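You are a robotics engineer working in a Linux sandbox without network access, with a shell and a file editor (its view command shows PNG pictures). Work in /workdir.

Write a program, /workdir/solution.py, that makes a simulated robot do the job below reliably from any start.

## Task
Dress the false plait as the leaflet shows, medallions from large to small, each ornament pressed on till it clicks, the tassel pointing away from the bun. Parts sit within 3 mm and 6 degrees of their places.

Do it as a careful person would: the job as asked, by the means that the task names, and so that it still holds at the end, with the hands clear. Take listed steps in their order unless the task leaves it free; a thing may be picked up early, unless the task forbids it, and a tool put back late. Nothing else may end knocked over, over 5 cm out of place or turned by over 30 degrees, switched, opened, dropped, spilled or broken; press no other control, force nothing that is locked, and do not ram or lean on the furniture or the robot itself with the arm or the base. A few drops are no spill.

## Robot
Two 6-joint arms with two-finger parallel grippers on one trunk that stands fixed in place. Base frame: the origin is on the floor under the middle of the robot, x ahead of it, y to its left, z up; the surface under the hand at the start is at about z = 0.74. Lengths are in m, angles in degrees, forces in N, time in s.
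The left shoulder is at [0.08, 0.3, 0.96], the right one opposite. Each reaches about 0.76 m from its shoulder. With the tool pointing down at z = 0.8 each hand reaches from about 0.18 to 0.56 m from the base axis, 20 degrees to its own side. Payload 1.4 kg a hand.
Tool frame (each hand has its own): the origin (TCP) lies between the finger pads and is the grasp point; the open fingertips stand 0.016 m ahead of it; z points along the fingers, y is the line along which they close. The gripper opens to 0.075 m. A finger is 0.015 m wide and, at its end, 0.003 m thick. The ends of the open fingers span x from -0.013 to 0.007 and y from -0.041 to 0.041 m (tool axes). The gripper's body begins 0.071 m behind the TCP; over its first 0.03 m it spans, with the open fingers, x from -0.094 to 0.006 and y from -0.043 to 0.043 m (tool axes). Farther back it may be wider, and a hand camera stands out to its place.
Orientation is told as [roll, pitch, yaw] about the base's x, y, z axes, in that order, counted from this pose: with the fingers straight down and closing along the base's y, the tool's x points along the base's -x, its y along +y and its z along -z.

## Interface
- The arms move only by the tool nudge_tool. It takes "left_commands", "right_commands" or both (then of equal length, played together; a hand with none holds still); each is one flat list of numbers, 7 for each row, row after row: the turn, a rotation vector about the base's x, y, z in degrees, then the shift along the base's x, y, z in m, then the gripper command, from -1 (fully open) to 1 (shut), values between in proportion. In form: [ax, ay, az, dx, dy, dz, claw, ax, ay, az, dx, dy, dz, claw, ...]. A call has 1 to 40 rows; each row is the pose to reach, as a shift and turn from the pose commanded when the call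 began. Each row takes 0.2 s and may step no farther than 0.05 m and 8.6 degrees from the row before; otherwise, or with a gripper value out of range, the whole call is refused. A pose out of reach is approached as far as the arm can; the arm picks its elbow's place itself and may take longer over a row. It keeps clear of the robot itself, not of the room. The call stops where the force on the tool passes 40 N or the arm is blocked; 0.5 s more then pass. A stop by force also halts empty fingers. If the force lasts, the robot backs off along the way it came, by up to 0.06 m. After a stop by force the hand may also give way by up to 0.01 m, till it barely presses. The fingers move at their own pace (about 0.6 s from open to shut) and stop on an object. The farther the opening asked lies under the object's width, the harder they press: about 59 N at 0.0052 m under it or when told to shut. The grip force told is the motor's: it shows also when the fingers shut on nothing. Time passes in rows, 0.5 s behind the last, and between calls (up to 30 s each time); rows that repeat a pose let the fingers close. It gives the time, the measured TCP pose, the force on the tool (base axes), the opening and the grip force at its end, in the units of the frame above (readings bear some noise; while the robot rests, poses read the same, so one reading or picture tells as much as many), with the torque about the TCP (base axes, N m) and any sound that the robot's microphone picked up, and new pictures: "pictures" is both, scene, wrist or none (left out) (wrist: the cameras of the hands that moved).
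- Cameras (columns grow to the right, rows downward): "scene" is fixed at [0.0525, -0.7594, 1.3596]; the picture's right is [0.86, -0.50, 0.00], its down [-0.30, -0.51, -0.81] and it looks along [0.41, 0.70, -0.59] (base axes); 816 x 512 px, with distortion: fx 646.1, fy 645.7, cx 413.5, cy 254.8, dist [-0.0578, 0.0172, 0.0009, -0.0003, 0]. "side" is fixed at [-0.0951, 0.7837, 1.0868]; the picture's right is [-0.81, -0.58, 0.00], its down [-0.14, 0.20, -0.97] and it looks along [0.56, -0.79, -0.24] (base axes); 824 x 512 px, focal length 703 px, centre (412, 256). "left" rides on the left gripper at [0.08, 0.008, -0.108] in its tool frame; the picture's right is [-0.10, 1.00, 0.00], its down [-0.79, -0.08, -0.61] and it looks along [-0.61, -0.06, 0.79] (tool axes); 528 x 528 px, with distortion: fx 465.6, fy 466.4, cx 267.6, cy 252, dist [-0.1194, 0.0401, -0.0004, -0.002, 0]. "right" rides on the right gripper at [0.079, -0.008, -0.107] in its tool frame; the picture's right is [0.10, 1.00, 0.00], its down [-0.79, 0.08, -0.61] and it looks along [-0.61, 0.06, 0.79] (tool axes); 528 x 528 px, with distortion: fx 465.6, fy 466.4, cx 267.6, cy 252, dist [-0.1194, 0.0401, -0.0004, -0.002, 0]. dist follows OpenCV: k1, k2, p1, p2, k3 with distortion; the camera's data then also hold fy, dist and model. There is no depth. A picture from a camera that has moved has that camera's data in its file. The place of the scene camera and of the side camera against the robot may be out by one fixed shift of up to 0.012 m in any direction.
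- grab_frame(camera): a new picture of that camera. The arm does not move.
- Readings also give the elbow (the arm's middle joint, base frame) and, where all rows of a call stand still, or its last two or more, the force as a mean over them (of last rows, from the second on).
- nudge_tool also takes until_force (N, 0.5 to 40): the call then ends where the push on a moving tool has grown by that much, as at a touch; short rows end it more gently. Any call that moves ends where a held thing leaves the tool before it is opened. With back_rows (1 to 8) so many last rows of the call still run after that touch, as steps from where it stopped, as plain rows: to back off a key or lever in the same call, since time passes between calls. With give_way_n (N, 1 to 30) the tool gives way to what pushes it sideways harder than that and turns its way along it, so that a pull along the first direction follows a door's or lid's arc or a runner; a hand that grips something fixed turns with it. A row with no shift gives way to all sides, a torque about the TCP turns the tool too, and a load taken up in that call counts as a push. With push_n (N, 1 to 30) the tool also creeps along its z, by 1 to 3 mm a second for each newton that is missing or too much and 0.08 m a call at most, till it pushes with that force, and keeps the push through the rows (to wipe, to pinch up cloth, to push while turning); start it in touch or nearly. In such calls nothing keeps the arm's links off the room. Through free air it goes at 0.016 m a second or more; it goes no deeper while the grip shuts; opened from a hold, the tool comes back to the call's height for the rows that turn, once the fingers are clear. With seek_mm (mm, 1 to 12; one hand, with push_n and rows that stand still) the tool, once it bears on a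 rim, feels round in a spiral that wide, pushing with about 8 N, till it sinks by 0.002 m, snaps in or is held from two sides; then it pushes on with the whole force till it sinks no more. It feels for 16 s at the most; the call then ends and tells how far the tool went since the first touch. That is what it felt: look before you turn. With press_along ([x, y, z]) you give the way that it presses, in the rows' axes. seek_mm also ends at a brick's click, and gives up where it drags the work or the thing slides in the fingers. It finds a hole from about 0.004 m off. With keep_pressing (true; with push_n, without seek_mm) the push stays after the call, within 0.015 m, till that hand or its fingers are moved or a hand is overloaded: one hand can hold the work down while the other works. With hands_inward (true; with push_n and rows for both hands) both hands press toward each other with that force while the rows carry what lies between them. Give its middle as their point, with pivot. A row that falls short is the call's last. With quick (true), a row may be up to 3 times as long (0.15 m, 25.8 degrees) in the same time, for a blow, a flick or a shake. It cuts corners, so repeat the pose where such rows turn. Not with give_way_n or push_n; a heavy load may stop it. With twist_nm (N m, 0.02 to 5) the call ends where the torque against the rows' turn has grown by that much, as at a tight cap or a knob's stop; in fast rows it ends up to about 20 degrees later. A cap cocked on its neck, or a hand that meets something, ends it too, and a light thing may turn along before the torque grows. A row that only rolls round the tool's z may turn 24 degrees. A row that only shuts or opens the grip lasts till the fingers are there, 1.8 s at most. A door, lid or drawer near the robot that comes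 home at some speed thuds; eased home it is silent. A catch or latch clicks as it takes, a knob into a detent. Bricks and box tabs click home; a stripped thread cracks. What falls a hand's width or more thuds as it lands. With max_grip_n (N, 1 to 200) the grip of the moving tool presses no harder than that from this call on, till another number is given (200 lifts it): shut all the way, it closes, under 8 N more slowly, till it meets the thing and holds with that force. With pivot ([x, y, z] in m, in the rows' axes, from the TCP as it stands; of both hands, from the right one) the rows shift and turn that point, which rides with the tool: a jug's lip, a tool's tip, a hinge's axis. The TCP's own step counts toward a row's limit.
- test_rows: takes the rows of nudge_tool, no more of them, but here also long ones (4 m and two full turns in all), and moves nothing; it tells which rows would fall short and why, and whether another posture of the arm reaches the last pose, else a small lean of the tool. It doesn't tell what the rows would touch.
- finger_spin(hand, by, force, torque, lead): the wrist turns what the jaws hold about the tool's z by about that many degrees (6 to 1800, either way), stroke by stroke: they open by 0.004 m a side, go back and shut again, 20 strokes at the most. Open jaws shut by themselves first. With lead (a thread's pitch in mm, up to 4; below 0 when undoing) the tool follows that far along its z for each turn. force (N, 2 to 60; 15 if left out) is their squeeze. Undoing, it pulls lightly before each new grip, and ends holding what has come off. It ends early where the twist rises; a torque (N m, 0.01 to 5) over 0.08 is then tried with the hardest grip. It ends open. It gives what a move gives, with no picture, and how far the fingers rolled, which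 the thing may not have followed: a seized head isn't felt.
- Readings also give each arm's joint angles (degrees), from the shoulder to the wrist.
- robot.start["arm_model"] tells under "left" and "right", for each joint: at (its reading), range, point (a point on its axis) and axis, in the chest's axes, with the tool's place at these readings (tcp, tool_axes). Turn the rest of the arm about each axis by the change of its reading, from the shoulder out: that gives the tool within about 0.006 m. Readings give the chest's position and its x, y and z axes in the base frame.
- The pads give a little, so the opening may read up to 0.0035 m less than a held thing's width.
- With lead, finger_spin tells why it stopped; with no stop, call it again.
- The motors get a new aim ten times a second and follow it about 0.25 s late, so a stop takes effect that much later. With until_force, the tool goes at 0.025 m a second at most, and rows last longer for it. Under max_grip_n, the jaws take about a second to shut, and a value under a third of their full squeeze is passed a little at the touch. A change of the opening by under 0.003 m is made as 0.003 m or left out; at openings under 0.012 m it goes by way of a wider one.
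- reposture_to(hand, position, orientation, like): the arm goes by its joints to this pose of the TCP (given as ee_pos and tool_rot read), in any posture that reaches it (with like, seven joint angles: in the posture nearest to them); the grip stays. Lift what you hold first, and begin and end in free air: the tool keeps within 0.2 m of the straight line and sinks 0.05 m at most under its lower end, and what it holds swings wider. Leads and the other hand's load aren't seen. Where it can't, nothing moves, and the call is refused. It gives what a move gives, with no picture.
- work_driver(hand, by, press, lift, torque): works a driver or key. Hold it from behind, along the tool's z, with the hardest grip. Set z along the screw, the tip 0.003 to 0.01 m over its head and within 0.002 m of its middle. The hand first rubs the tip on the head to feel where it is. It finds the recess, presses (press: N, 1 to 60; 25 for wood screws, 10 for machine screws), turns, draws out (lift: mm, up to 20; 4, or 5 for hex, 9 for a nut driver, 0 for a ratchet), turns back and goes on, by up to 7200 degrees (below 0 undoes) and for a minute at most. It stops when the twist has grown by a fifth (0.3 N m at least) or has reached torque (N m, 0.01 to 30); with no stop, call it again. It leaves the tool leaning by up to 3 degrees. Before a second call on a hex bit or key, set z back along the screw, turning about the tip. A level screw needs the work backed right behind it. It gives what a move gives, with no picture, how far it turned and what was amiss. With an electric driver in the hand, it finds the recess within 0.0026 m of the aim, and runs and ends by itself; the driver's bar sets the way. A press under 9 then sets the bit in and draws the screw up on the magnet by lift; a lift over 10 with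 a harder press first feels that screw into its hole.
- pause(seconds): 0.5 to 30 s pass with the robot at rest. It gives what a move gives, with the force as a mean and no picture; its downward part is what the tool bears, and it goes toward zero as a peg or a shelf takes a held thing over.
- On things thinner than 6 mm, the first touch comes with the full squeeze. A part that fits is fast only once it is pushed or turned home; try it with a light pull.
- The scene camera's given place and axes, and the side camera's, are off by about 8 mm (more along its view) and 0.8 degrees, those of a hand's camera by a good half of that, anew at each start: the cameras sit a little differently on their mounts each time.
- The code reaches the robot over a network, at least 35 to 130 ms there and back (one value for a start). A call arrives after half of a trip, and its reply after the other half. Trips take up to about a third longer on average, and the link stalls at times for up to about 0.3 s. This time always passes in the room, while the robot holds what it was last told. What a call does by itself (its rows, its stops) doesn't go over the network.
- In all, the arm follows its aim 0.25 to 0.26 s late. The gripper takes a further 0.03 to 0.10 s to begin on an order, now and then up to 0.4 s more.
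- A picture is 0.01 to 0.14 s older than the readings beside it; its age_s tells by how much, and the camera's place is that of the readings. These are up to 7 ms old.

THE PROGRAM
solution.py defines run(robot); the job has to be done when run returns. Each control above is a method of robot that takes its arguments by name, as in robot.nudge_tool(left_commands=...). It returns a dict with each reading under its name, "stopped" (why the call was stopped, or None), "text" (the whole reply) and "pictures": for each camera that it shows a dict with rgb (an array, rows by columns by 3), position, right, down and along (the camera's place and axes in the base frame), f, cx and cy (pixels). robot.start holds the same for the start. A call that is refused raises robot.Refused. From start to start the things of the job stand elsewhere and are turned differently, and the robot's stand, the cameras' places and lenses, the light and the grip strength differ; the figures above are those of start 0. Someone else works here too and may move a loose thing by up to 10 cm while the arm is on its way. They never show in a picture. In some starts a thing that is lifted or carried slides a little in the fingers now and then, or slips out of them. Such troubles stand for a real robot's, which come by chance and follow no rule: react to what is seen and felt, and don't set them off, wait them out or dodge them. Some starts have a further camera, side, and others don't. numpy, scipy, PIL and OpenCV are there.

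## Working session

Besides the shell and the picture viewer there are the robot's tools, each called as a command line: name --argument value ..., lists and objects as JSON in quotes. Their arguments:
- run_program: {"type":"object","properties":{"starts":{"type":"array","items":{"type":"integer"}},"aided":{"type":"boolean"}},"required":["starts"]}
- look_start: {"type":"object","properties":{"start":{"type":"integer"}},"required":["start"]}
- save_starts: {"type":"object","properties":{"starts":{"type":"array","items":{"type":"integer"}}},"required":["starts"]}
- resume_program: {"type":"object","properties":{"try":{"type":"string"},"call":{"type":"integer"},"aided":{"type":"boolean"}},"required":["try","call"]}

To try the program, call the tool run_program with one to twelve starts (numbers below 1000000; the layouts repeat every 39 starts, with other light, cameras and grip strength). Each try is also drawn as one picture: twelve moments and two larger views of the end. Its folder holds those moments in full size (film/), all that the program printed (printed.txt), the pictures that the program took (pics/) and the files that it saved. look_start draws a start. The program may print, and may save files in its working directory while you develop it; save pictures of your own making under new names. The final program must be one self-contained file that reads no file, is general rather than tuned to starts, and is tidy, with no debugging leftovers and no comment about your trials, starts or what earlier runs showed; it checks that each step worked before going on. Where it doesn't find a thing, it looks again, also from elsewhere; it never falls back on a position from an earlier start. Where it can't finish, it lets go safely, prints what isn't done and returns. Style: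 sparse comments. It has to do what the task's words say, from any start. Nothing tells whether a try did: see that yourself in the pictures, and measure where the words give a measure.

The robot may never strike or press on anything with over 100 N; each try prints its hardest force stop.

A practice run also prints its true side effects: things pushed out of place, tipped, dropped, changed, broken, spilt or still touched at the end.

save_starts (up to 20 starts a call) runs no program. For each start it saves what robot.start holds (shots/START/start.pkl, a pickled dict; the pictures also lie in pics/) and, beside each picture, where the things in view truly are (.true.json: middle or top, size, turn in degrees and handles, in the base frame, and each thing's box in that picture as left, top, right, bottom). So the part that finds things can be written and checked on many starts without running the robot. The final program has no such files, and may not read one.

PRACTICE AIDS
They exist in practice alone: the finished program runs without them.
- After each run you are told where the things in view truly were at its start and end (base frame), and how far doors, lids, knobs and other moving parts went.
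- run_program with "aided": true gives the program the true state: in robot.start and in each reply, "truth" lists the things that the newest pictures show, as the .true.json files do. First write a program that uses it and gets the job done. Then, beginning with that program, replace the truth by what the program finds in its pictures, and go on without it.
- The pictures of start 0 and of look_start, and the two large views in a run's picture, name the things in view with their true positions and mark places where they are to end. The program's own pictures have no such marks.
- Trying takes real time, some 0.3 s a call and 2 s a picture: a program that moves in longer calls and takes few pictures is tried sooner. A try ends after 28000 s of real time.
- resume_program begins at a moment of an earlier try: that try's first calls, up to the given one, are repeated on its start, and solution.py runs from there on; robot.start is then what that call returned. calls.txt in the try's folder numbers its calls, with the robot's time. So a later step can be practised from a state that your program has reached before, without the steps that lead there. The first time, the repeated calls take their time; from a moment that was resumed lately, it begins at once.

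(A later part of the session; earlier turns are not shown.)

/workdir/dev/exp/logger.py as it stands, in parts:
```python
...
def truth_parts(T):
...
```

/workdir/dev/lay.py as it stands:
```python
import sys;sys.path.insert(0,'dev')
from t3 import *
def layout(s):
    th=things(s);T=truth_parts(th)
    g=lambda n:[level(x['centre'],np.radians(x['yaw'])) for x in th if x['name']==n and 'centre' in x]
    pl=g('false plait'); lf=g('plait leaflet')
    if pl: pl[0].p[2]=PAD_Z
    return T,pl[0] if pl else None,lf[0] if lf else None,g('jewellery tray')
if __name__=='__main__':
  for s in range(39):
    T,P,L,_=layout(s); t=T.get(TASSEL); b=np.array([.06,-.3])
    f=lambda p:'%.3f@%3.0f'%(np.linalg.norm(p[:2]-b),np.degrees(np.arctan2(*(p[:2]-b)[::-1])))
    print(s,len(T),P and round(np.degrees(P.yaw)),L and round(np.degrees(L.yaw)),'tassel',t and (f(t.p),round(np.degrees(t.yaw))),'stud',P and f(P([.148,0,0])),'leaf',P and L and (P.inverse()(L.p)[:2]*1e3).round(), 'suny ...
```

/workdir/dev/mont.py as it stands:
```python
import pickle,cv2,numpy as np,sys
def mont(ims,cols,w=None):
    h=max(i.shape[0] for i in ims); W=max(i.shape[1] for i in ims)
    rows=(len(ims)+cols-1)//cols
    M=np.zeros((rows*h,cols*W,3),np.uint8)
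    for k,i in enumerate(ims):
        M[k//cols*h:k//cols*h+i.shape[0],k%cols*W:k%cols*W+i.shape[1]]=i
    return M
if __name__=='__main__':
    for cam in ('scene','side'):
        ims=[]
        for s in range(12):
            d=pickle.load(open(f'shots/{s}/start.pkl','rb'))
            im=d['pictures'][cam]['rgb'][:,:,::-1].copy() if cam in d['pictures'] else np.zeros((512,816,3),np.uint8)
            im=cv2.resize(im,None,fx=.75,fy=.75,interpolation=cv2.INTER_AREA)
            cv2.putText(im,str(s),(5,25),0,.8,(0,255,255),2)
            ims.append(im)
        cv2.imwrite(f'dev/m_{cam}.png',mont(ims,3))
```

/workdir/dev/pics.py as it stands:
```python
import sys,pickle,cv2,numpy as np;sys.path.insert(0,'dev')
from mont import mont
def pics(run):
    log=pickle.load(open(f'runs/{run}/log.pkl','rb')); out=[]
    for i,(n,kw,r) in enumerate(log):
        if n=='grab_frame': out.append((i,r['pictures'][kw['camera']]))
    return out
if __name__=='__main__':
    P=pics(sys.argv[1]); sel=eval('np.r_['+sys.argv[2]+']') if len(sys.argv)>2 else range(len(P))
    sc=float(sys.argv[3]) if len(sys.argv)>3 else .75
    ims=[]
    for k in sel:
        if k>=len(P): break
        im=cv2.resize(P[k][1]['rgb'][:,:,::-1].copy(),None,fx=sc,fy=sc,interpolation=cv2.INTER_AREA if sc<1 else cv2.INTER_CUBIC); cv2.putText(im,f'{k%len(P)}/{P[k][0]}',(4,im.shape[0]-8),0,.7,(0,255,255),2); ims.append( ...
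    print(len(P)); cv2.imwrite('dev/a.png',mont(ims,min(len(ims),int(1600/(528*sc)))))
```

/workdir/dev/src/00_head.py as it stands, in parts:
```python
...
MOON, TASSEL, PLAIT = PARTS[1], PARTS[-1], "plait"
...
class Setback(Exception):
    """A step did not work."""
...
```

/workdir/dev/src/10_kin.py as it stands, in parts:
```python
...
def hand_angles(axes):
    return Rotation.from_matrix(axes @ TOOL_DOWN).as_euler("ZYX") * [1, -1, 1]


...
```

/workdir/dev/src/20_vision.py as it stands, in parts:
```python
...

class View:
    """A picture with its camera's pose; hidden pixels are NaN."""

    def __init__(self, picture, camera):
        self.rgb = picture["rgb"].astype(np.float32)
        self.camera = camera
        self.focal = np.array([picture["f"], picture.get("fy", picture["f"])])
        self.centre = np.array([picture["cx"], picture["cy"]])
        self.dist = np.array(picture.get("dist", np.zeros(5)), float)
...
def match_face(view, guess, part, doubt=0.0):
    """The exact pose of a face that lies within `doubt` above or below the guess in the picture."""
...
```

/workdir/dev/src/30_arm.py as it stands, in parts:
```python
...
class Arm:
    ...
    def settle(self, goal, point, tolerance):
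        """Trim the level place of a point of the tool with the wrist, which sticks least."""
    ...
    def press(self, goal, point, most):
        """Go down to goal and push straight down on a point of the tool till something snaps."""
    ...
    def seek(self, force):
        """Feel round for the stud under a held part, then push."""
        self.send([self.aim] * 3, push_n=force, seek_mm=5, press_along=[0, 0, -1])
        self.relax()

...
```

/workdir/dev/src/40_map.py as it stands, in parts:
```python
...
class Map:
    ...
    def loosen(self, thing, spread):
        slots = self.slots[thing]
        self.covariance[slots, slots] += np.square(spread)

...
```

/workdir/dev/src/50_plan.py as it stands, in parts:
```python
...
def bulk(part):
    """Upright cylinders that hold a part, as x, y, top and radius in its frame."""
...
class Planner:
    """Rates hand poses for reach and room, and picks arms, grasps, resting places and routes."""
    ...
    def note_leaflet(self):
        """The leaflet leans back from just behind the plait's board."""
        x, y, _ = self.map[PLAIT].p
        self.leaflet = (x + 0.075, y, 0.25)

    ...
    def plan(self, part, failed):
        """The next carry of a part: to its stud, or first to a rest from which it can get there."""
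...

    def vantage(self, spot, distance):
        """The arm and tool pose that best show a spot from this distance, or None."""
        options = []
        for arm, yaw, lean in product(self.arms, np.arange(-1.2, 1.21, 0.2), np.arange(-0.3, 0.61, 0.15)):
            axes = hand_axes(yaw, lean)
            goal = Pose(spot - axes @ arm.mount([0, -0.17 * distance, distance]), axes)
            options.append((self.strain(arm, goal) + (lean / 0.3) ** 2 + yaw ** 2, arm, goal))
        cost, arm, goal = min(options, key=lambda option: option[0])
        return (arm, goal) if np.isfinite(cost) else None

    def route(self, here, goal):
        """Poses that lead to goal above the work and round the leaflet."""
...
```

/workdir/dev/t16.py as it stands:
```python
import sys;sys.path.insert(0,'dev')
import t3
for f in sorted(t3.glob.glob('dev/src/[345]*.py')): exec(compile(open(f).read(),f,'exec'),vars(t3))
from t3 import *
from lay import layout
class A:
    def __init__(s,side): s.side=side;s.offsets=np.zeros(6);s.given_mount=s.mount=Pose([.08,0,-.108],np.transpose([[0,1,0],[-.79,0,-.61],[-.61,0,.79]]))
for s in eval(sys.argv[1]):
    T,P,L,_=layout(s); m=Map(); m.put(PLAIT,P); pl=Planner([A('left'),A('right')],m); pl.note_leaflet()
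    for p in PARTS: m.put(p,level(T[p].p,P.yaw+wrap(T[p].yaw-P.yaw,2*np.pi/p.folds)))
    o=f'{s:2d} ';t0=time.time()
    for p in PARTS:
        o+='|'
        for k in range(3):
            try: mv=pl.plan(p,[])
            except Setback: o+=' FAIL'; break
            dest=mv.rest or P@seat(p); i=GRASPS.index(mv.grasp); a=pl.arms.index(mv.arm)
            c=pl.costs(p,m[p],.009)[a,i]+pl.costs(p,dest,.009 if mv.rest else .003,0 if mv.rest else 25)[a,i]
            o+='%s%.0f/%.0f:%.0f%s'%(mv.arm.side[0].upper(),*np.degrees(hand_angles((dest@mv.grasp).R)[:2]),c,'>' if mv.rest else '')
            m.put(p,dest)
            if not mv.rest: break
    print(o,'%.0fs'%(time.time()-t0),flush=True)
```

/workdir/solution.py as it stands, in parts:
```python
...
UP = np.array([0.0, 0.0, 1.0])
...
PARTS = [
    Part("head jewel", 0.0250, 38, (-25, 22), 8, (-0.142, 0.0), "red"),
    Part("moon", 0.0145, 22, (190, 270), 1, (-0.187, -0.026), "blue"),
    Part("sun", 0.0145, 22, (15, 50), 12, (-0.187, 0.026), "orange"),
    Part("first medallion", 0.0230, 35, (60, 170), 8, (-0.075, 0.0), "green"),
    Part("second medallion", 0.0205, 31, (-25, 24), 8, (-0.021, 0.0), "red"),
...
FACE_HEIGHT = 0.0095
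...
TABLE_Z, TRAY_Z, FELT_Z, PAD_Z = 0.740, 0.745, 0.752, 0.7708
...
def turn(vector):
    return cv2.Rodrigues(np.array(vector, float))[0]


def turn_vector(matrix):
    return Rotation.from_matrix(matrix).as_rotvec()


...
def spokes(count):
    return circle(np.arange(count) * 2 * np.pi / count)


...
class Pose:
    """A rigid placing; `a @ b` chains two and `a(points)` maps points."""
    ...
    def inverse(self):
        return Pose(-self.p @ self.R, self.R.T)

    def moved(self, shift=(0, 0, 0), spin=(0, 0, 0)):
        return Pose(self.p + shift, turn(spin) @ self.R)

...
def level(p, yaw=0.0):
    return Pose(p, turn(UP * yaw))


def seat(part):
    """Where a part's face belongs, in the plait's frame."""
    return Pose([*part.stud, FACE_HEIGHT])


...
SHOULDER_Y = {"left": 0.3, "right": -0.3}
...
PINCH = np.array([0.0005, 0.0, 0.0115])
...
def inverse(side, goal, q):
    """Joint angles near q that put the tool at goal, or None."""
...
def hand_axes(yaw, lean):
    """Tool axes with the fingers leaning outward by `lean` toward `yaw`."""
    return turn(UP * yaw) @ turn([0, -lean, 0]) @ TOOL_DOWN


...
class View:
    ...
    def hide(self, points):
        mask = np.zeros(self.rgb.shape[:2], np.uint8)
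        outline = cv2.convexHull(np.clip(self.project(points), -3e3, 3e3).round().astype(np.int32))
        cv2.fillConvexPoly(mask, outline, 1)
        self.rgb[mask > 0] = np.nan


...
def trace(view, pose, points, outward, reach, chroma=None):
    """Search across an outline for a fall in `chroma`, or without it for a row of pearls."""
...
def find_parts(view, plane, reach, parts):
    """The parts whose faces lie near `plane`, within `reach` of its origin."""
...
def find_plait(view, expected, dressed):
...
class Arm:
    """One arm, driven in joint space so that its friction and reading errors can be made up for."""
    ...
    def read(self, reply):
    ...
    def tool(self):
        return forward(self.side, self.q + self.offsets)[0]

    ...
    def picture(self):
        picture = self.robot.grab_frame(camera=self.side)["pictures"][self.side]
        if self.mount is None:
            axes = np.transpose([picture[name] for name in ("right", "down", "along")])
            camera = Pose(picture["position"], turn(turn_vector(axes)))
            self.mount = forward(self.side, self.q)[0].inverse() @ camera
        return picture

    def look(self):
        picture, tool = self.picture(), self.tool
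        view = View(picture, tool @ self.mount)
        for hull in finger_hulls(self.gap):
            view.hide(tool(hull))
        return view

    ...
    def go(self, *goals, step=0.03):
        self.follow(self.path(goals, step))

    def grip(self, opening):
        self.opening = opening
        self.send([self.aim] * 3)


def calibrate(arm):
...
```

```bash
cd /workdir && cat > dev/src/60_job.py <<'E'

# ------------------------------------------------------------------- the job

class Job:
    def __init__(self, robot):
        self.robot, self.map = robot, Map()
        self.arms = [Arm(robot, side, self.map.offsets[side]) for side in SHOULDER_Y]
        self.planner = Planner(self.arms, self.map)
        self.dressed, self.lost = [], set(PARTS + [PLAIT])
        self.busy = set(self.arms)
        self.hold = None

    def travel(self, arm, goal):
        for other in self.busy - {arm}:
            self.park(other)
        self.busy.add(arm)
        arm.go(*self.planner.route(arm.tool, goal))

    def park(self, arm):
        home = Pose([0.3, 1.25 * SHOULDER_Y[arm.side], 0.95], hand_axes(0, 0.1))
        arm.go(*self.planner.route(arm.tool, home))
        self.busy.discard(arm)

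    # Looking

    def see_plait(self, arm, view, dressed):
        sighting = find_plait(view, self.map[PLAIT] if PLAIT in self.map else None, dressed)
        if sighting:
            self.note(arm, view, {PLAIT: sighting})
        return sighting is not None

    def note(self, arm, view, sightings):
        to_camera = view.camera.inverse()
        for thing, sighting in sightings.items():
            self.map.see(arm, thing, sighting._replace(pose=view.camera @ to_camera @ sighting.pose))
            view.camera = arm.tool @ arm.mount
            self.lost.discard(thing)

    def views(self, spots, distance):
        for spot in spots:
            vantage = self.planner.vantage(np.array(spot), distance)
            if vantage:
                self.travel(*vantage)
                yield vantage[0], vantage[0].look(), spot

    def search_plait(self):
        spots = [(x, y, PAD_Z) for y in (0.05, -0.1, 0.2, -0.25) for x in (0.4, 0.5)]
        known = PLAIT in self.map
        for arm, view, _ in self.views([self.map[PLAIT].p] + spots if known else spots, 0.38):
            if self.see_plait(arm, view, self.dressed):
                if not known:
                    self.planner.note_leaflet()
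                return
        raise Setback("the plait was not found")

    def survey(self):
        """Let both hands see the plait, so that they agree on where things are."""
        self.search_plait()
        for arm in self.arms:
            spot = self.map[PLAIT].p + [0, 0.3 * SHOULDER_Y[arm.side], 0]
            vantage = self.planner.vantage(spot, 0.26, [arm])
            if vantage:
                self.travel(*vantage)
                self.see_plait(arm, arm.look(), self.dressed)

    def search(self, part):
        x, y, _ = self.map[PLAIT].p
        z = TRAY_Z + FACE_HEIGHT
        spots = [(x + ahead, y + side * 0.36, z) for ahead in (0.06, 0.16, -0.03) for side in (-1, 1)]
        spots += [(x + ahead, y + aside, z) for aside in (-0.5, -0.2, 0, 0.2, 0.5) for ahead in (-0.03, 0.09)]
        if part in self.map:
            last = self.map[part].p
            spots = sorted(spots + [(*last[:2], z)], key=lambda spot: np.linalg.norm(spot - last))
        for distance in (0.3, 0.24):
            for arm, view, spot in self.views(spots, distance):
                wanted = [other for other in PARTS if other in self.lost]
                self.note(arm, view, find_parts(view, level(spot), 0.16, wanted))
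                if part not in self.lost:
                    return
        raise Setback(f"the {part.name} was not found")

    def see_lying(self, arm, view, part):
        expected = self.map[part]
        sighting = find_parts(view, expected, 0.05, [part]).get(part) or match_face(view, expected, part, 0.008)
        if sighting:
            self.note(arm, view, {part: sighting})
        return sighting is not None

    def see_held(self, arm, view, part):
        """Measure how the part sits in the fingers, then hide it from the view."""
        sighting = match_face(view, arm.tool @ self.hold, part, 0.008) if self.grips(arm, part) else None
        if sighting is None:
            raise Setback(f"the {part.name} does not sit in the fingers")
        self.hold = arm.tool.inverse() @ sighting.pose
        for x, y, top, radius in bulk(part):
            rim = spokes(24) * (radius + 0.001)
            view.hide(sighting.pose(np.vstack([rim + [x, y, top], rim + [x, y, -FACE_HEIGHT]])))

    # Handling

    @staticmethod
    def grips(arm, part):
        return -0.004 < arm.gap - 2 * part.radius < 0.001

    def pick(self, arm, part, grasp):
        arm.opening = 2 * part.radius + 0.02
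        planned = self.map[part]
        self.travel(arm, (planned @ grasp).moved(0.07 * UP))
        for height in (0.03, 0.014):
            if not self.see_lying(arm, arm.look(), part):
                self.lost.add(part)
                raise Setback(f"the {part.name} is not where it was")
            if np.linalg.norm((self.map[part] - planned) * [1, 1, 0.5, 0.1, 0.1, 0.06]) > 0.025:
                raise Setback(f"the {part.name} has moved")
            goal = self.map[part] @ grasp
            arm.go(goal.moved(height * UP), step=0.012)
        arm.settle(goal, PINCH, 0.0015)
        arm.go(goal, step=0.005)
        self.hold = arm.tool.inverse() @ self.map[part]
        self.hold.p[1] = 0
        arm.grip(0)
        if not self.grips(arm, part):
            raise Setback(f"the fingers did not close on the {part.name}")

    def bring(self, arm, part, place):
        """Hold the part just over a place in the plait's frame; gives the tool's pose down there."""
        def goal():
            return self.map[PLAIT] @ place @ self.hold.inverse()

        self.travel(arm, goal().moved(0.045 * UP))
        for _ in range(4):
            view = arm.look()
            self.see_held(arm, view, part)
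            if not self.see_plait(arm, view, self.dressed):
                raise Setback("the plait is not where it was")
            miss = goal() - arm.tool
            if np.linalg.norm(miss[:2]) < 0.006 and -miss[2] < 0.036:
                break
            arm.go(goal().moved(0.028 * UP), step=0.012)
        arm.go(goal().moved(0.009 * UP), step=0.006)
        arm.settle(goal(), self.hold(-FACE_HEIGHT * UP), 0.0008)
        return goal()

    def release(self, arm, part):
        arm.grip(2 * part.radius + 0.007)
        self.hold = None
        arm.go(arm.tool.moved(0.015 * UP), arm.tool.moved(0.05 * UP), step=0.008)

    def lay(self, arm, part, rest):
        goal = self.bring(arm, part, self.map[PLAIT].inverse() @ rest)
        arm.go(goal.moved(-0.002 * UP), step=0.004)
        self.map.put(part, arm.tool @ self.hold)
        self.release(arm, part)

    def mount(self, arm, part):
        for _ in range(3):
            goal = self.bring(arm, part, seat(part))
            arm.press(goal, self.hold(-FACE_HEIGHT * UP), 27)
            if not arm.snapped:
                arm.seek(24)
            self.map.loosen(PLAIT, [0.002, 0.002, 0, 0.01])
            if arm.snapped:
                break
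        self.map.put(part, arm.tool @ self.hold)
        self.release(arm, part)
        view = arm.look()
        seen = self.see_plait(arm, view, self.dressed + [part]), self.see_lying(arm, view, part)
        print("seen", seen, ((self.map[PLAIT] @ seat(part)).inverse() @ self.map[part] - Pose()) * [1e3, 1e3, 1e3, 57, 57, 57])
        if not arm.snapped:
            raise Setback(f"the {part.name} did not click")
        self.dressed.append(part)

    def dress(self, part):
        failed = []
        for _ in range(6):
            arm = None
            try:
                if part in self.lost:
                    self.search(part)
                arm, grasp, rest = self.planner.plan(part, failed)
                self.pick(arm, part, grasp)
                if rest is None:
                    return self.mount(arm, part)
                self.lay(arm, part, rest)
            except Setback as setback:
                print("Setback", setback)
                if self.hold:
                    arm.look()
                    if self.grips(arm, part):
                        self.travel(arm, self.map[part] @ self.hold.inverse())
                    else:
                        self.map.put(part, arm.tool @ self.hold)
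                        self.lost.add(part)
                    self.release(arm, part)
        raise Setback(f"the {part.name} would not go on")


def run(robot):
    job = Job(robot)
    for arm in job.arms:
        arm.calibrate()
    job.survey()
    for part in PARTS:
        job.dress(part)
    for arm in list(job.busy):
        job.park(arm)
E
sed -i 's/def vantage(self, spot, distance):/def vantage(self, spot, distance, arms=None):/; s/for arm, yaw, lean in product(self.arms, np/for arm, yaw, lean in product(arms or self.arms, np/' dev/src/50_plan.py
cat > dev/exp/trace.py <<'E'

# ---- dev tracing
import time as _time, sys as _sys
_S = np.array([1e3] * 3 + [57.3] * 3); _T = {}; _G = {}
def _nm(t): return t if isinstance(t, str) else t.name.split()[0]
def _truth():
    r = _G['job'].robot.last
    if 'truth' in r: _T.update(truth_parts(r['truth']))
    return _T
def _wrap(owner, name, after=None, before=None):
    f = owner[name] if isinstance(owner, dict) else getattr(owner, name)
    def g(*a, **k):
        c = before(*a, **k) if before else None
        r = f(*a, **k)
        if after: after(r, c, *a, **k)
        return r
    if isinstance(owner, dict): owner[name] = g
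    else: setattr(owner, name, g)
_wrap(Job, '__init__', before=lambda s, r: _G.update(job=s, n=0))
def _pic(r, c, arm): _G['n'] += 1
_wrap(Arm, 'picture', _pic)
def _look(v, c, arm):
    j = _G['job']; _truth()
    j.robot.note('look', n=_G['n'] - 1, by=_sys._getframe(2).f_code.co_name, side=arm.side, tool=vars(arm.tool), mount=vars(arm.mount), gap=arm.gap, hold=j.hold and dict(vars(j.hold)), dressed=len(j.dressed), q=arm.q, offsets=arm.offsets.copy(),
                 map={_nm(t): vars(j.map[t]) for t in j.map.tilts})
    print(f' look #{_G["n"] - 1} {arm.side} {arm.tool(PINCH) * 1e3}')
_wrap(Arm, 'look', _look)
def _see(r, c, m, arm, t, s):
    print(f'  see {_nm(t)} {s.support:.2f} jump', c, 'res', ((m[t] - s.pose)[:3] * 1e3).round(1), 'off', np.degrees(arm.offsets).round(1), 'TILTED' if np.any(m.tilts[t]) else '')
_wrap(Map, 'see', _see, lambda m, arm, t, s: ((s.pose - m[t]) * _S).round(1) if t in m else 'new')
def _plan(r, c, pl, part, *a):
    print(f'plan {_nm(part)} call {sum(e[0] != "note" for e in _G["job"].robot.log) - 1}', r.arm.side, np.degrees(hand_angles((pl.map[part] @ r.grasp).R)).round(), r.rest and r.rest.p)
_wrap(Planner, 'plan', _plan)
def _held(r, c, j, arm, view, part): print('  held change', (((arm.tool @ j.hold) - (arm.tool @ c)) * _S).round(1), 'pinch in part', (j.hold.inverse()(PINCH) * 1e3).round(1), 'gap %.1f' % (arm.gap * 1e3 - 2e3 * part.radius))
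_wrap(Job, 'see_held', _held, lambda j, *a: j.hold)
_miss = lambda arm, goal, point, *a: ((arm.tool(point) - goal(point)) * 1e3).round(1)
_wrap(Arm, 'settle', lambda r, c, *a: print('  settle', c[0], '->', _miss(*a), len(a[0].robot.log) - c[1]), lambda *a: (_miss(*a), len(a[0].robot.log)))
_wrap(Arm, 'press', lambda r, c, *a: print('  press', _miss(*a), a[0].sounds, len(a[0].robot.log) - c), lambda *a: len(a[0].robot.log))
_wrap(Arm, 'seek', lambda r, c, arm, *a: print('Seek', _nm(PARTS[len(_G['job'].dressed)]), arm.sounds))
def _send(r, c, arm, *a, **k):
    for l in arm.robot.last['text'].split('\n'):
        if 'out of reach' in l or l.startswith('stopped') or l.startswith('heard') and l != 'heard: snap': print('  !', l[:200])
_wrap(Arm, 'send', _send)
def _done(r, c, j, part):
    T = _truth()
    if part in T and 'plait' in T: print('true', _nm(part), (((T['plait'] @ seat(part)).inverse() @ T[part] - Pose()) * _S).round(1), T[part].raw['tilt'])
_wrap(Job, 'dress', _done)
def _seated(j, arm, part):
    if arm.snapped and 'truth' in j.robot.start: arm.look()
_wrap(Job, 'release', before=_seated)
E
cat > dev/build.sh <<'E'
#!/bin/bash
# build.sh -> final solution;  build.sh log [exp..] -> solution + logger + trace + experiments
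cd /workdir
if [ -z "$1" ]; then cat dev/src/*.py > solution.py
else shift; cat dev/src/*.py $(for e in "$@"; do echo dev/exp/$e.py; done) dev/exp/logger.py dev/exp/trace.py > solution.py; fi
python3 -c "exec(open('solution.py').read())"; wc -l solution.py
E
dev/build.sh log
```

```text
1251 solution.py
```

run_program --starts '[0,3]' --aided true

```text
start 0: the program ran to its end; ended at 0 s after 1 calls; force stops 0; side effects: none; picture: runs/013_start0/film.png
truly, at the start (base frame, m): false plait middle [0.355, 0.006, 0.759], turned -93.0 degrees; large head jewel middle [0.461, -0.395, 0.75], turned -90.0 degrees; sun ornament middle [0.414, 0.293, 0.75], turned -89.0 degrees; moon ornament middle [0.374, -0.31, 0.75], turned -90.0 degrees; large medallion middle [0.499, 0.382, 0.75], turned -89.0 degrees; large medallion middle [0.501, 0.297, 0.75], turned -89.0 degrees; medium medallion middle [0.466, -0.31, 0.75], turned -90.0 degrees; small medallion middle [0.412, 0.383, 0.75], turned -89.0 degrees; small medallion middle [0.455, 0.339, 0.75], turned -89.0 degrees; plait tassel middle [0.381, -0.388, 0.754], turned -90.0 degrees; jewellery tray middle [0.458, 0.339, 0.745], turned -89.0 degrees; jewellery tray middle [0.421, -0.355, 0.745], turned -90.0 degrees; school bottle middle [0.318, -0.63, 0.813], turned -90.0 degrees; plait leaflet middle [0.572, -0.026, 0.873], turned -90.0 degrees; folded uniform t-shirt middle [0.19, 0.655, 0.771], turned -89.0 degrees; folded uniform t-shirt middle [0.193, 0.659, 0.75], turned -91.0 degrees
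truly, at the end (base frame, m): false plait middle [0.355, 0.006, 0.759], turned -93.0 degrees; large head jewel middle [0.461, -0.395, 0.75], turned -90.0 degrees; sun ornament middle [0.414, 0.293, 0.75], turned -89.0 degrees; moon ornament middle [0.374, -0.31, 0.75], turned -90.0 degrees; large medallion middle [0.499, 0.382, 0.75], turned -89.0 degrees; large medallion middle [0.501, 0.297, 0.75], turned -89.0 degrees; medium medallion middle [0.466, -0.31, 0.75], turned -90.0 degrees; small medallion middle [0.412, 0.383, 0.75], turned -89.0 degrees; small medallion middle [0.455, 0.339, 0.75], turned -89.0 degrees; plait tassel middle [0.381, -0.388, 0.754], turned -90.0 degrees; jewellery tray middle [0.458, 0.339, 0.745], turned -89.0 degrees; jewellery tray middle [0.421, -0.355, 0.745], turned -90.0 degrees; school bottle middle [0.318, -0.63, 0.813], turned -90.0 degrees; plait leaflet middle [0.572, -0.026, 0.873], turned -90.0 degrees; folded uniform t-shirt middle [0.19, 0.655, 0.771], turned -89.0 degrees; folded uniform t-shirt middle [0.193, 0.659, 0.75], turned -91.0 degrees
init__
    self.arms = [Arm(robot, side, self.map.offsets[side]) for side in SHOULDER_Y]
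                 ~~~^^^^^^^^^^^^^^^^^^^^^^^^^^^^^^^^^^^^^
  File "solution.py", line 636, in __init__
    self.given_mount = forward(side, self.q)[0].inverse() @ camera_pose(self.first_picture)
                                                            ^^^^^^^^^^^
NameError: name 'camera_pose' is not defined

start 3: the program ran to its end; ended at 0 s after 1 calls; force stops 0; side effects: none; picture: runs/013_start3/film.png
truly, at the start (base frame, m): false plait middle [0.45, -0.147, 0.759], turned -89.0 degrees; large head jewel middle [0.49, -0.545, 0.75], turned -92.0 degrees; sun ornament middle [0.423, 0.145, 0.75], turned -78.0 degrees; moon ornament middle [0.405, -0.458, 0.75], turned -92.0 degrees; large medallion middle [0.491, 0.248, 0.75], turned -78.0 degrees; large medallion middle [0.509, 0.165, 0.75], turned -78.0 degrees; medium medallion middle [0.497, -0.461, 0.75], turned -92.0 degrees; small medallion middle [0.405, 0.234, 0.75], turned -78.0 degrees; small medallion middle [0.455, 0.198, 0.75], turned -78.0 degrees; plait tassel middle [0.41, -0.536, 0.754], turned -92.0 degrees; jewellery tray middle [0.458, 0.199, 0.745], turned -78.0 degrees; jewellery tray middle [0.451, -0.504, 0.745], turned -92.0 degrees; drinking spout middle [0.218, -0.73, 0.755], turned 90.0 degrees; school bottle middle [0.368, -0.78, 0.813], turned -90.0 degrees; screw lid middle [0.273, -0.795, 0.761], turned 90.0 degrees; plait leaflet middle [0.639, -0.172, 0.873], turned -91.0 degrees
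truly, at the end (base frame, m): false plait middle [0.45, -0.147, 0.759], turned -89.0 degrees; large head jewel middle [0.49, -0.545, 0.75], turned -92.0 degrees; sun ornament middle [0.423, 0.145, 0.75], turned -78.0 degrees; moon ornament middle [0.405, -0.458, 0.75], turned -92.0 degrees; large medallion middle [0.491, 0.248, 0.75], turned -78.0 degrees; large medallion middle [0.509, 0.165, 0.75], turned -78.0 degrees; medium medallion middle [0.497, -0.461, 0.75], turned -92.0 degrees; small medallion middle [0.405, 0.234, 0.75], turned -78.0 degrees; small medallion middle [0.455, 0.198, 0.75], turned -78.0 degrees; plait tassel middle [0.41, -0.536, 0.754], turned -92.0 degrees; jewellery tray middle [0.458, 0.199, 0.745], turned -78.0 degrees; jewellery tray middle [0.451, -0.504, 0.745], turned -92.0 degrees; drinking spout middle [0.218, -0.73, 0.755], turned 90.0 degrees; school bottle middle [0.368, -0.78, 0.813], turned -90.0 degrees; screw lid middle [0.273, -0.795, 0.761], turned 90.0 degrees; plait leaflet middle [0.639, -0.172, 0.873], turned -91.0 degrees
init__
    self.arms = [Arm(robot, side, self.map.offsets[side]) for side in SHOULDER_Y]
                 ~~~^^^^^^^^^^^^^^^^^^^^^^^^^^^^^^^^^^^^^
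  File "solution.py", line 636, in __init__
    self.given_mount = forward(side, self.q)[0].inverse() @ camera_pose(self.first_picture)
                                                            ^^^^^^^^^^^
NameError: name 'camera_pose' is not defined
```

```bash
cd /workdir && python3 - <<'E'
p='dev/src/20_vision.py'
s=open(p).read()
s=s.replace('''class View:''','''def camera_pose(picture):
    axes = np.transpose([picture[name] for name in ("right", "down", "along")])
    return Pose(picture["position"], turn(turn_vector(axes)))


class View:''')
open(p,'w').write(s)
E
cat > dev/names.py <<'E'
import dis,builtins,types
g={};src=open('solution.py').read();c=compile(src,'solution.py','exec');exec(c,g)
def walk(c):
    for i in dis.get_instructions(c):
        if i.opname=='LOAD_GLOBAL' and i.argval not in g and not hasattr(builtins,i.argval): print('UNDEFINED',i.argval,c.co_name)
    for k in c.co_consts:
        if isinstance(k,types.CodeType): walk(k)
walk(c)
E
sed -i 's|^python3 -c "exec.*; wc|python3 dev/names.py; wc|' dev/build.sh; dev/build.sh log; python3 -c "
import pickle
log=pickle.load(open('runs/013_start0/log.pkl','rb'))
print({k:v for k,v in log[1][2]['pictures']['left'].items() if k!='rgb'})"
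```

```text
1256 solution.py
{'position': array([0.2662, 0.3189, 1.0685]), 'right': array([0.1233, 0.9922, 0.018 ]), 'down': array([ 0.7762, -0.1077,  0.6213]), 'along': array([ 0.6184, -0.0627, -0.7834]), 'f': 465.6, 'cx': 267.6, 'cy': 252.0, 'fy': 466.4, 'dist': array([-0.1194,  0.0401, -0.0004, -0.002 ,  0.    ]), 'model': 'radial', 'age_s': 0.111}
```

run_program --starts '[0]' --aided true

```text
start 0: the program ran to its end; ended at 212 s after 104 calls; force stops 0; side effects: none; picture: runs/014_start0/film.png
truly, at the start (base frame, m): false plait middle [0.355, 0.006, 0.759], turned -93.0 degrees; large head jewel middle [0.461, -0.395, 0.75], turned -90.0 degrees; sun ornament middle [0.414, 0.293, 0.75], turned -89.0 degrees; moon ornament middle [0.374, -0.31, 0.75], turned -90.0 degrees; large medallion middle [0.499, 0.382, 0.75], turned -89.0 degrees; large medallion middle [0.501, 0.297, 0.75], turned -89.0 degrees; medium medallion middle [0.466, -0.31, 0.75], turned -90.0 degrees; small medallion middle [0.412, 0.383, 0.75], turned -89.0 degrees; small medallion middle [0.455, 0.339, 0.75], turned -89.0 degrees; plait tassel middle [0.381, -0.388, 0.754], turned -90.0 degrees; jewellery tray middle [0.458, 0.339, 0.745], turned -89.0 degrees; jewellery tray middle [0.421, -0.355, 0.745], turned -90.0 degrees; school bottle middle [0.318, -0.63, 0.813], turned -90.0 degrees; plait leaflet middle [0.572, -0.026, 0.873], turned -90.0 degrees; folded uniform t-shirt middle [0.19, 0.655, 0.771], turned -89.0 degrees; folded uniform t-shirt middle [0.193, 0.659, 0.75], turned -91.0 degrees
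truly, at the end (base frame, m): false plait middle [0.355, 0.006, 0.759], turned -93.0 degrees; large head jewel middle [0.361, 0.148, 0.779], turned -92.0 degrees; sun ornament middle [0.414, 0.293, 0.75], turned -89.0 degrees; moon ornament middle [0.354, -0.305, 0.754], turned -94.0 degrees; large medallion middle [0.499, 0.382, 0.75], turned -89.0 degrees; large medallion middle [0.501, 0.297, 0.75], turned -89.0 degrees; medium medallion middle [0.479, -0.314, 0.75], turned -91.0 degrees; small medallion middle [0.412, 0.383, 0.75], turned -89.0 degrees; small medallion middle [0.455, 0.339, 0.75], turned -89.0 degrees; plait tassel middle [0.392, -0.391, 0.754], turned -91.0 degrees; jewellery tray middle [0.434, -0.36, 0.745], turned -91.0 degrees; jewellery tray middle [0.458, 0.339, 0.745], turned -89.0 degrees; plait leaflet middle [0.572, -0.026, 0.873], turned -90.0 degrees; school bottle middle [0.318, -0.63, 0.813], turned -90.0 degrees; folded uniform t-shirt middle [0.19, 0.655, 0.771], turned -89.0 degrees; folded uniform t-shirt middle [0.193, 0.659, 0.75], turned -91.0 degrees
Traceback (most recent call last):
  File "solution.py", line 1203, in run
    try: _run(robot)
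         ~~~~^^^^^^^
  File "solution.py", line 1161, in run
    job.dress(part)
    ~~~~~~~~~^^^^^^
  File "solution.py", line 1220, in g
    r = f(*a, **k)
  File "solution.py", line 1152, in dress
    raise Setback(f"the {part.name} would not go on")
<run_path>.Setback: the moon would not go on
```

```bash
cd /workdir && head -70 runs/014_start0/out.txt | cut -c1-170 | sed 's/  */ /g'; python3 dev/pics.py 014_start0 4:22 .5
```

```text
 look #4 left [275.95 85.84 973.74]
 see plait 257.00 jump new res [-12.6 6.8 -9.1] off [ 0. 0.5 0.5 1. -0.6 -0. ] 
 look #5 left [315.44 102.39 882.52]
 see plait 170.00 jump [-1.8 -0.8 -2.5 0.5 -0.2 -0. ] res [-2. -2.1 2.5] off [-0. 0.3 0.5 1.2 -1.1 -0.2] 
 look #6 right [308.98 -91.53 872.75]
 see plait 168.00 jump [ 4.5 -1.8 -2.2 -2.1 0.1 -2.6] res [-3.5 7. 2.6] off [ 0. -0.4 0.4 -0.9 1.2 1.7] 
 look #7 right [ 353.37 -358.49 892.1 ]
 see head 0.98 jump new res [ 0.7 0.3 -0. ] off [-0. -0.4 0.5 -1. 1.4 1.7] 
 see moon 0.96 jump new res [ 0.1 0.5 -0.3] off [-0.1 -0.3 0.5 -1. 1.5 1.7] 
 see third 0.90 jump new res [ 0.6 0.3 -0.1] off [-0.1 -0.3 0.5 -1.1 1.6 1.8] 
 see tassel 0.96 jump new res [ 0.4 0.4 -0.3] off [-0.2 -0.3 0.5 -1.1 1.8 1.8] 
plan head call 16 right [47. 20. 0.] None
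 look #8 right [ 464.14 -391.14 816.48]
 see head 0.96 jump [-0.2 -0.6 2.9 -0.9 -0. -0.1] res [-0.4 1.4 -1.5] off [-0.2 -0.1 0.5 -1.1 2. 1.6] 
 look #9 right [ 463.44 -390.69 778.28]
 see head 0.96 jump [-0.2 0.6 1.5 -1.3 -0.2 -0.4] res [-0.2 0.8 -1.1] off [-0.4 0.1 0.3 -0.9 2.5 1.4] 
 settle [-1.3 0.6 14.3] -> [-1.3 0.6 14.3] 0
 look #10 right [350.76 155.08 827.77]
 held change [ 1.4 2.1 -1. 0.5 -0.6 -0.2] pinch in part [ 2.6 -1.9 -1.5] gap -1.5
 see plait 56.00 jump [ 5.8 -0. 3.8 -0.1 0.6 -1.1] res [-3.6 4.2 -3.6] off [ 0.5 0.6 -0. -1. 2.1 1.2] 
 look #11 right [355.77 155.45 811.59]
 held change [-0. -0. 0. -0.1 0. 0. ] pinch in part [ 2.6 -1.8 -1.5] gap -1.5
 see plait 50.00 jump [-1.7 1. 0.7 -0.3 0.5 0. ] res [ 2.4 0.2 -0.7] off [ 0.4 0.7 -0.2 -1.2 2. 1.3] 
 settle [ 2. 2. 15.3] -> [-0.1 -0.7 15.3] 2
 ! stopped in row 3 (right hand): the arm was blocked; the commanded pose is now the measured one
 press [-0.9 -0.3 1.7] 8
 ! stopped in row 3 (right hand): it sank and bears again, or is held from two sides; the commanded pose is now the measured one
Seek head snap
 look #12 right [356.2 160.26 779.98]
 look #13 right [356.21 158.34 819.2 ]
 see plait 78.00 jump [-0.1 0.2 -0.2 0.2 0.1 0.1] res [-0.1 -0.2 0.2] off [ 0.4 0.7 -0.2 -1.1 2. 1.3] 
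 see head 0.96 jump [-0.8 -2.6 1.8 -0.4 -0.4 0.1] res [0. 0.1 0.1] off [ 0.4 0.7 -0.2 -1.1 2. 1.3] 
seen (True, True) [-1.2 0.86 -1.2 0. 0. 0.21]
true head [-0.1 -1.4 0.2 0. 0. 1. ] 0
plan moon call 45 right [62. 27. 0.] None
 look #14 right [ 381.96 -298.82 800.75]
 see moon 0.96 jump [-1.5 4.3 5.9 -1.6 0.2 0. ] res [ 0.3 -2.9 -1.5] off [-0.3 1. -0.3 -1.2 2.2 1.3] 
 look #15 right [ 380.49 -298.76 765.96]
 see moon 0.96 jump [ 0.1 1.2 1.3 -2.4 0.6 -0.2] res [ 1.6 -0.3 -0. ] off [-0.8 1.3 -0.7 -1.1 3. 1.3] 
 settle [-4. 2.1 9.7] -> [1.2 0. 9.5] 4
 look #16 right [329.76 205.73 833.01]
 held change [-1.2 -0.1 2.1 -2. -0.6 3.2] pinch in part [-0.6 1.5 -0.3] gap -1.8
Setback the plait is not where it was
 look #17 right [329.75 205.72 832.98]
 look #18 right [ 372.59 -297.07 746.18]
plan moon call 63 right [61. 27. 0.] None
 look #19 right [ 386.38 -297.28 811.77]
 see moon 0.97 jump [-15. 0.8 -0.5 -0.5 0.3 0.2] res [0.2 0.2 0. ] off [-0.9 1.3 -0.6 -1.1 3.1 1.3] 
 look #20 right [ 365.03 -294.66 766.45]
 see moon 0.96 jump [ 1.3 0.9 1.5 -1.1 0.4 -0. ] res [ 0.1 -0.2 -0.2] off [-1. 1.4 -0.8 -1.1 3.4 1.1] 
 settle [-0.5 -0. 11.8] -> [-0.5 -0. 11.8] 0
 look #21 right [331.09 209.41 836.97]
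 held change [-1. 0.1 0.3 -3.7 -1.4 10. ] pinch in part [0.9 0.9 6.3] gap -2.5
Setback the plait is not where it was
 look #22 right [331.09 209.4 836.96]
 look #23 right [ 359.38 -294.52 756.97]
plan moon call 77 right [61. 27. 0.] None
 look #24 right [ 370.25 -296.51 809.13]
 see moon 0.76 jump [ -1.6 12. -18.7 1.5 12.4 -6.7] res [ 3.4 2.5 -2.1] off [-1. 1.2 -0.7 -1.4 3.4 1.3] 
 look #25 right [ 365.09 -281.83 748.81]
 see moon 0.86 jump [ 1.1 -1.5 -1.3 -0.9 12.9 15.1] res [0. 0. 0.] off [-1. 1.2 -0.7 -1.4 3.4 1.3] TILTED
Setback the moon has moved
plan moon call 81 right [46. 17. 8.] None
 look #26 right [ 374.85 -281.89 785.95]
 see moon 0.78 jump [ 5.2 9.8 -20.8 -4.9 -1.1 -2.9] res [0. 0. 0.] off [-1. 1.2 -0.7 -1.4 3.4 1.3] TILTED
 look #27 right [ 373.64 -274.79 745.13]
 see moon 0.74 jump [4. 0.6 7. 3.6 4.6 5.9] res [0. 0. 0.] off [-1. 1.2 -0.7 -1.4 3.4 1.3] TILTED
 settle [-8.7 -2.8 40.9] -> [-9.3 -1.9 42.7] 4
Setback the fingers did not close on the moon
 look #28 right [ 391.06 -289.11 741.96]
34
```

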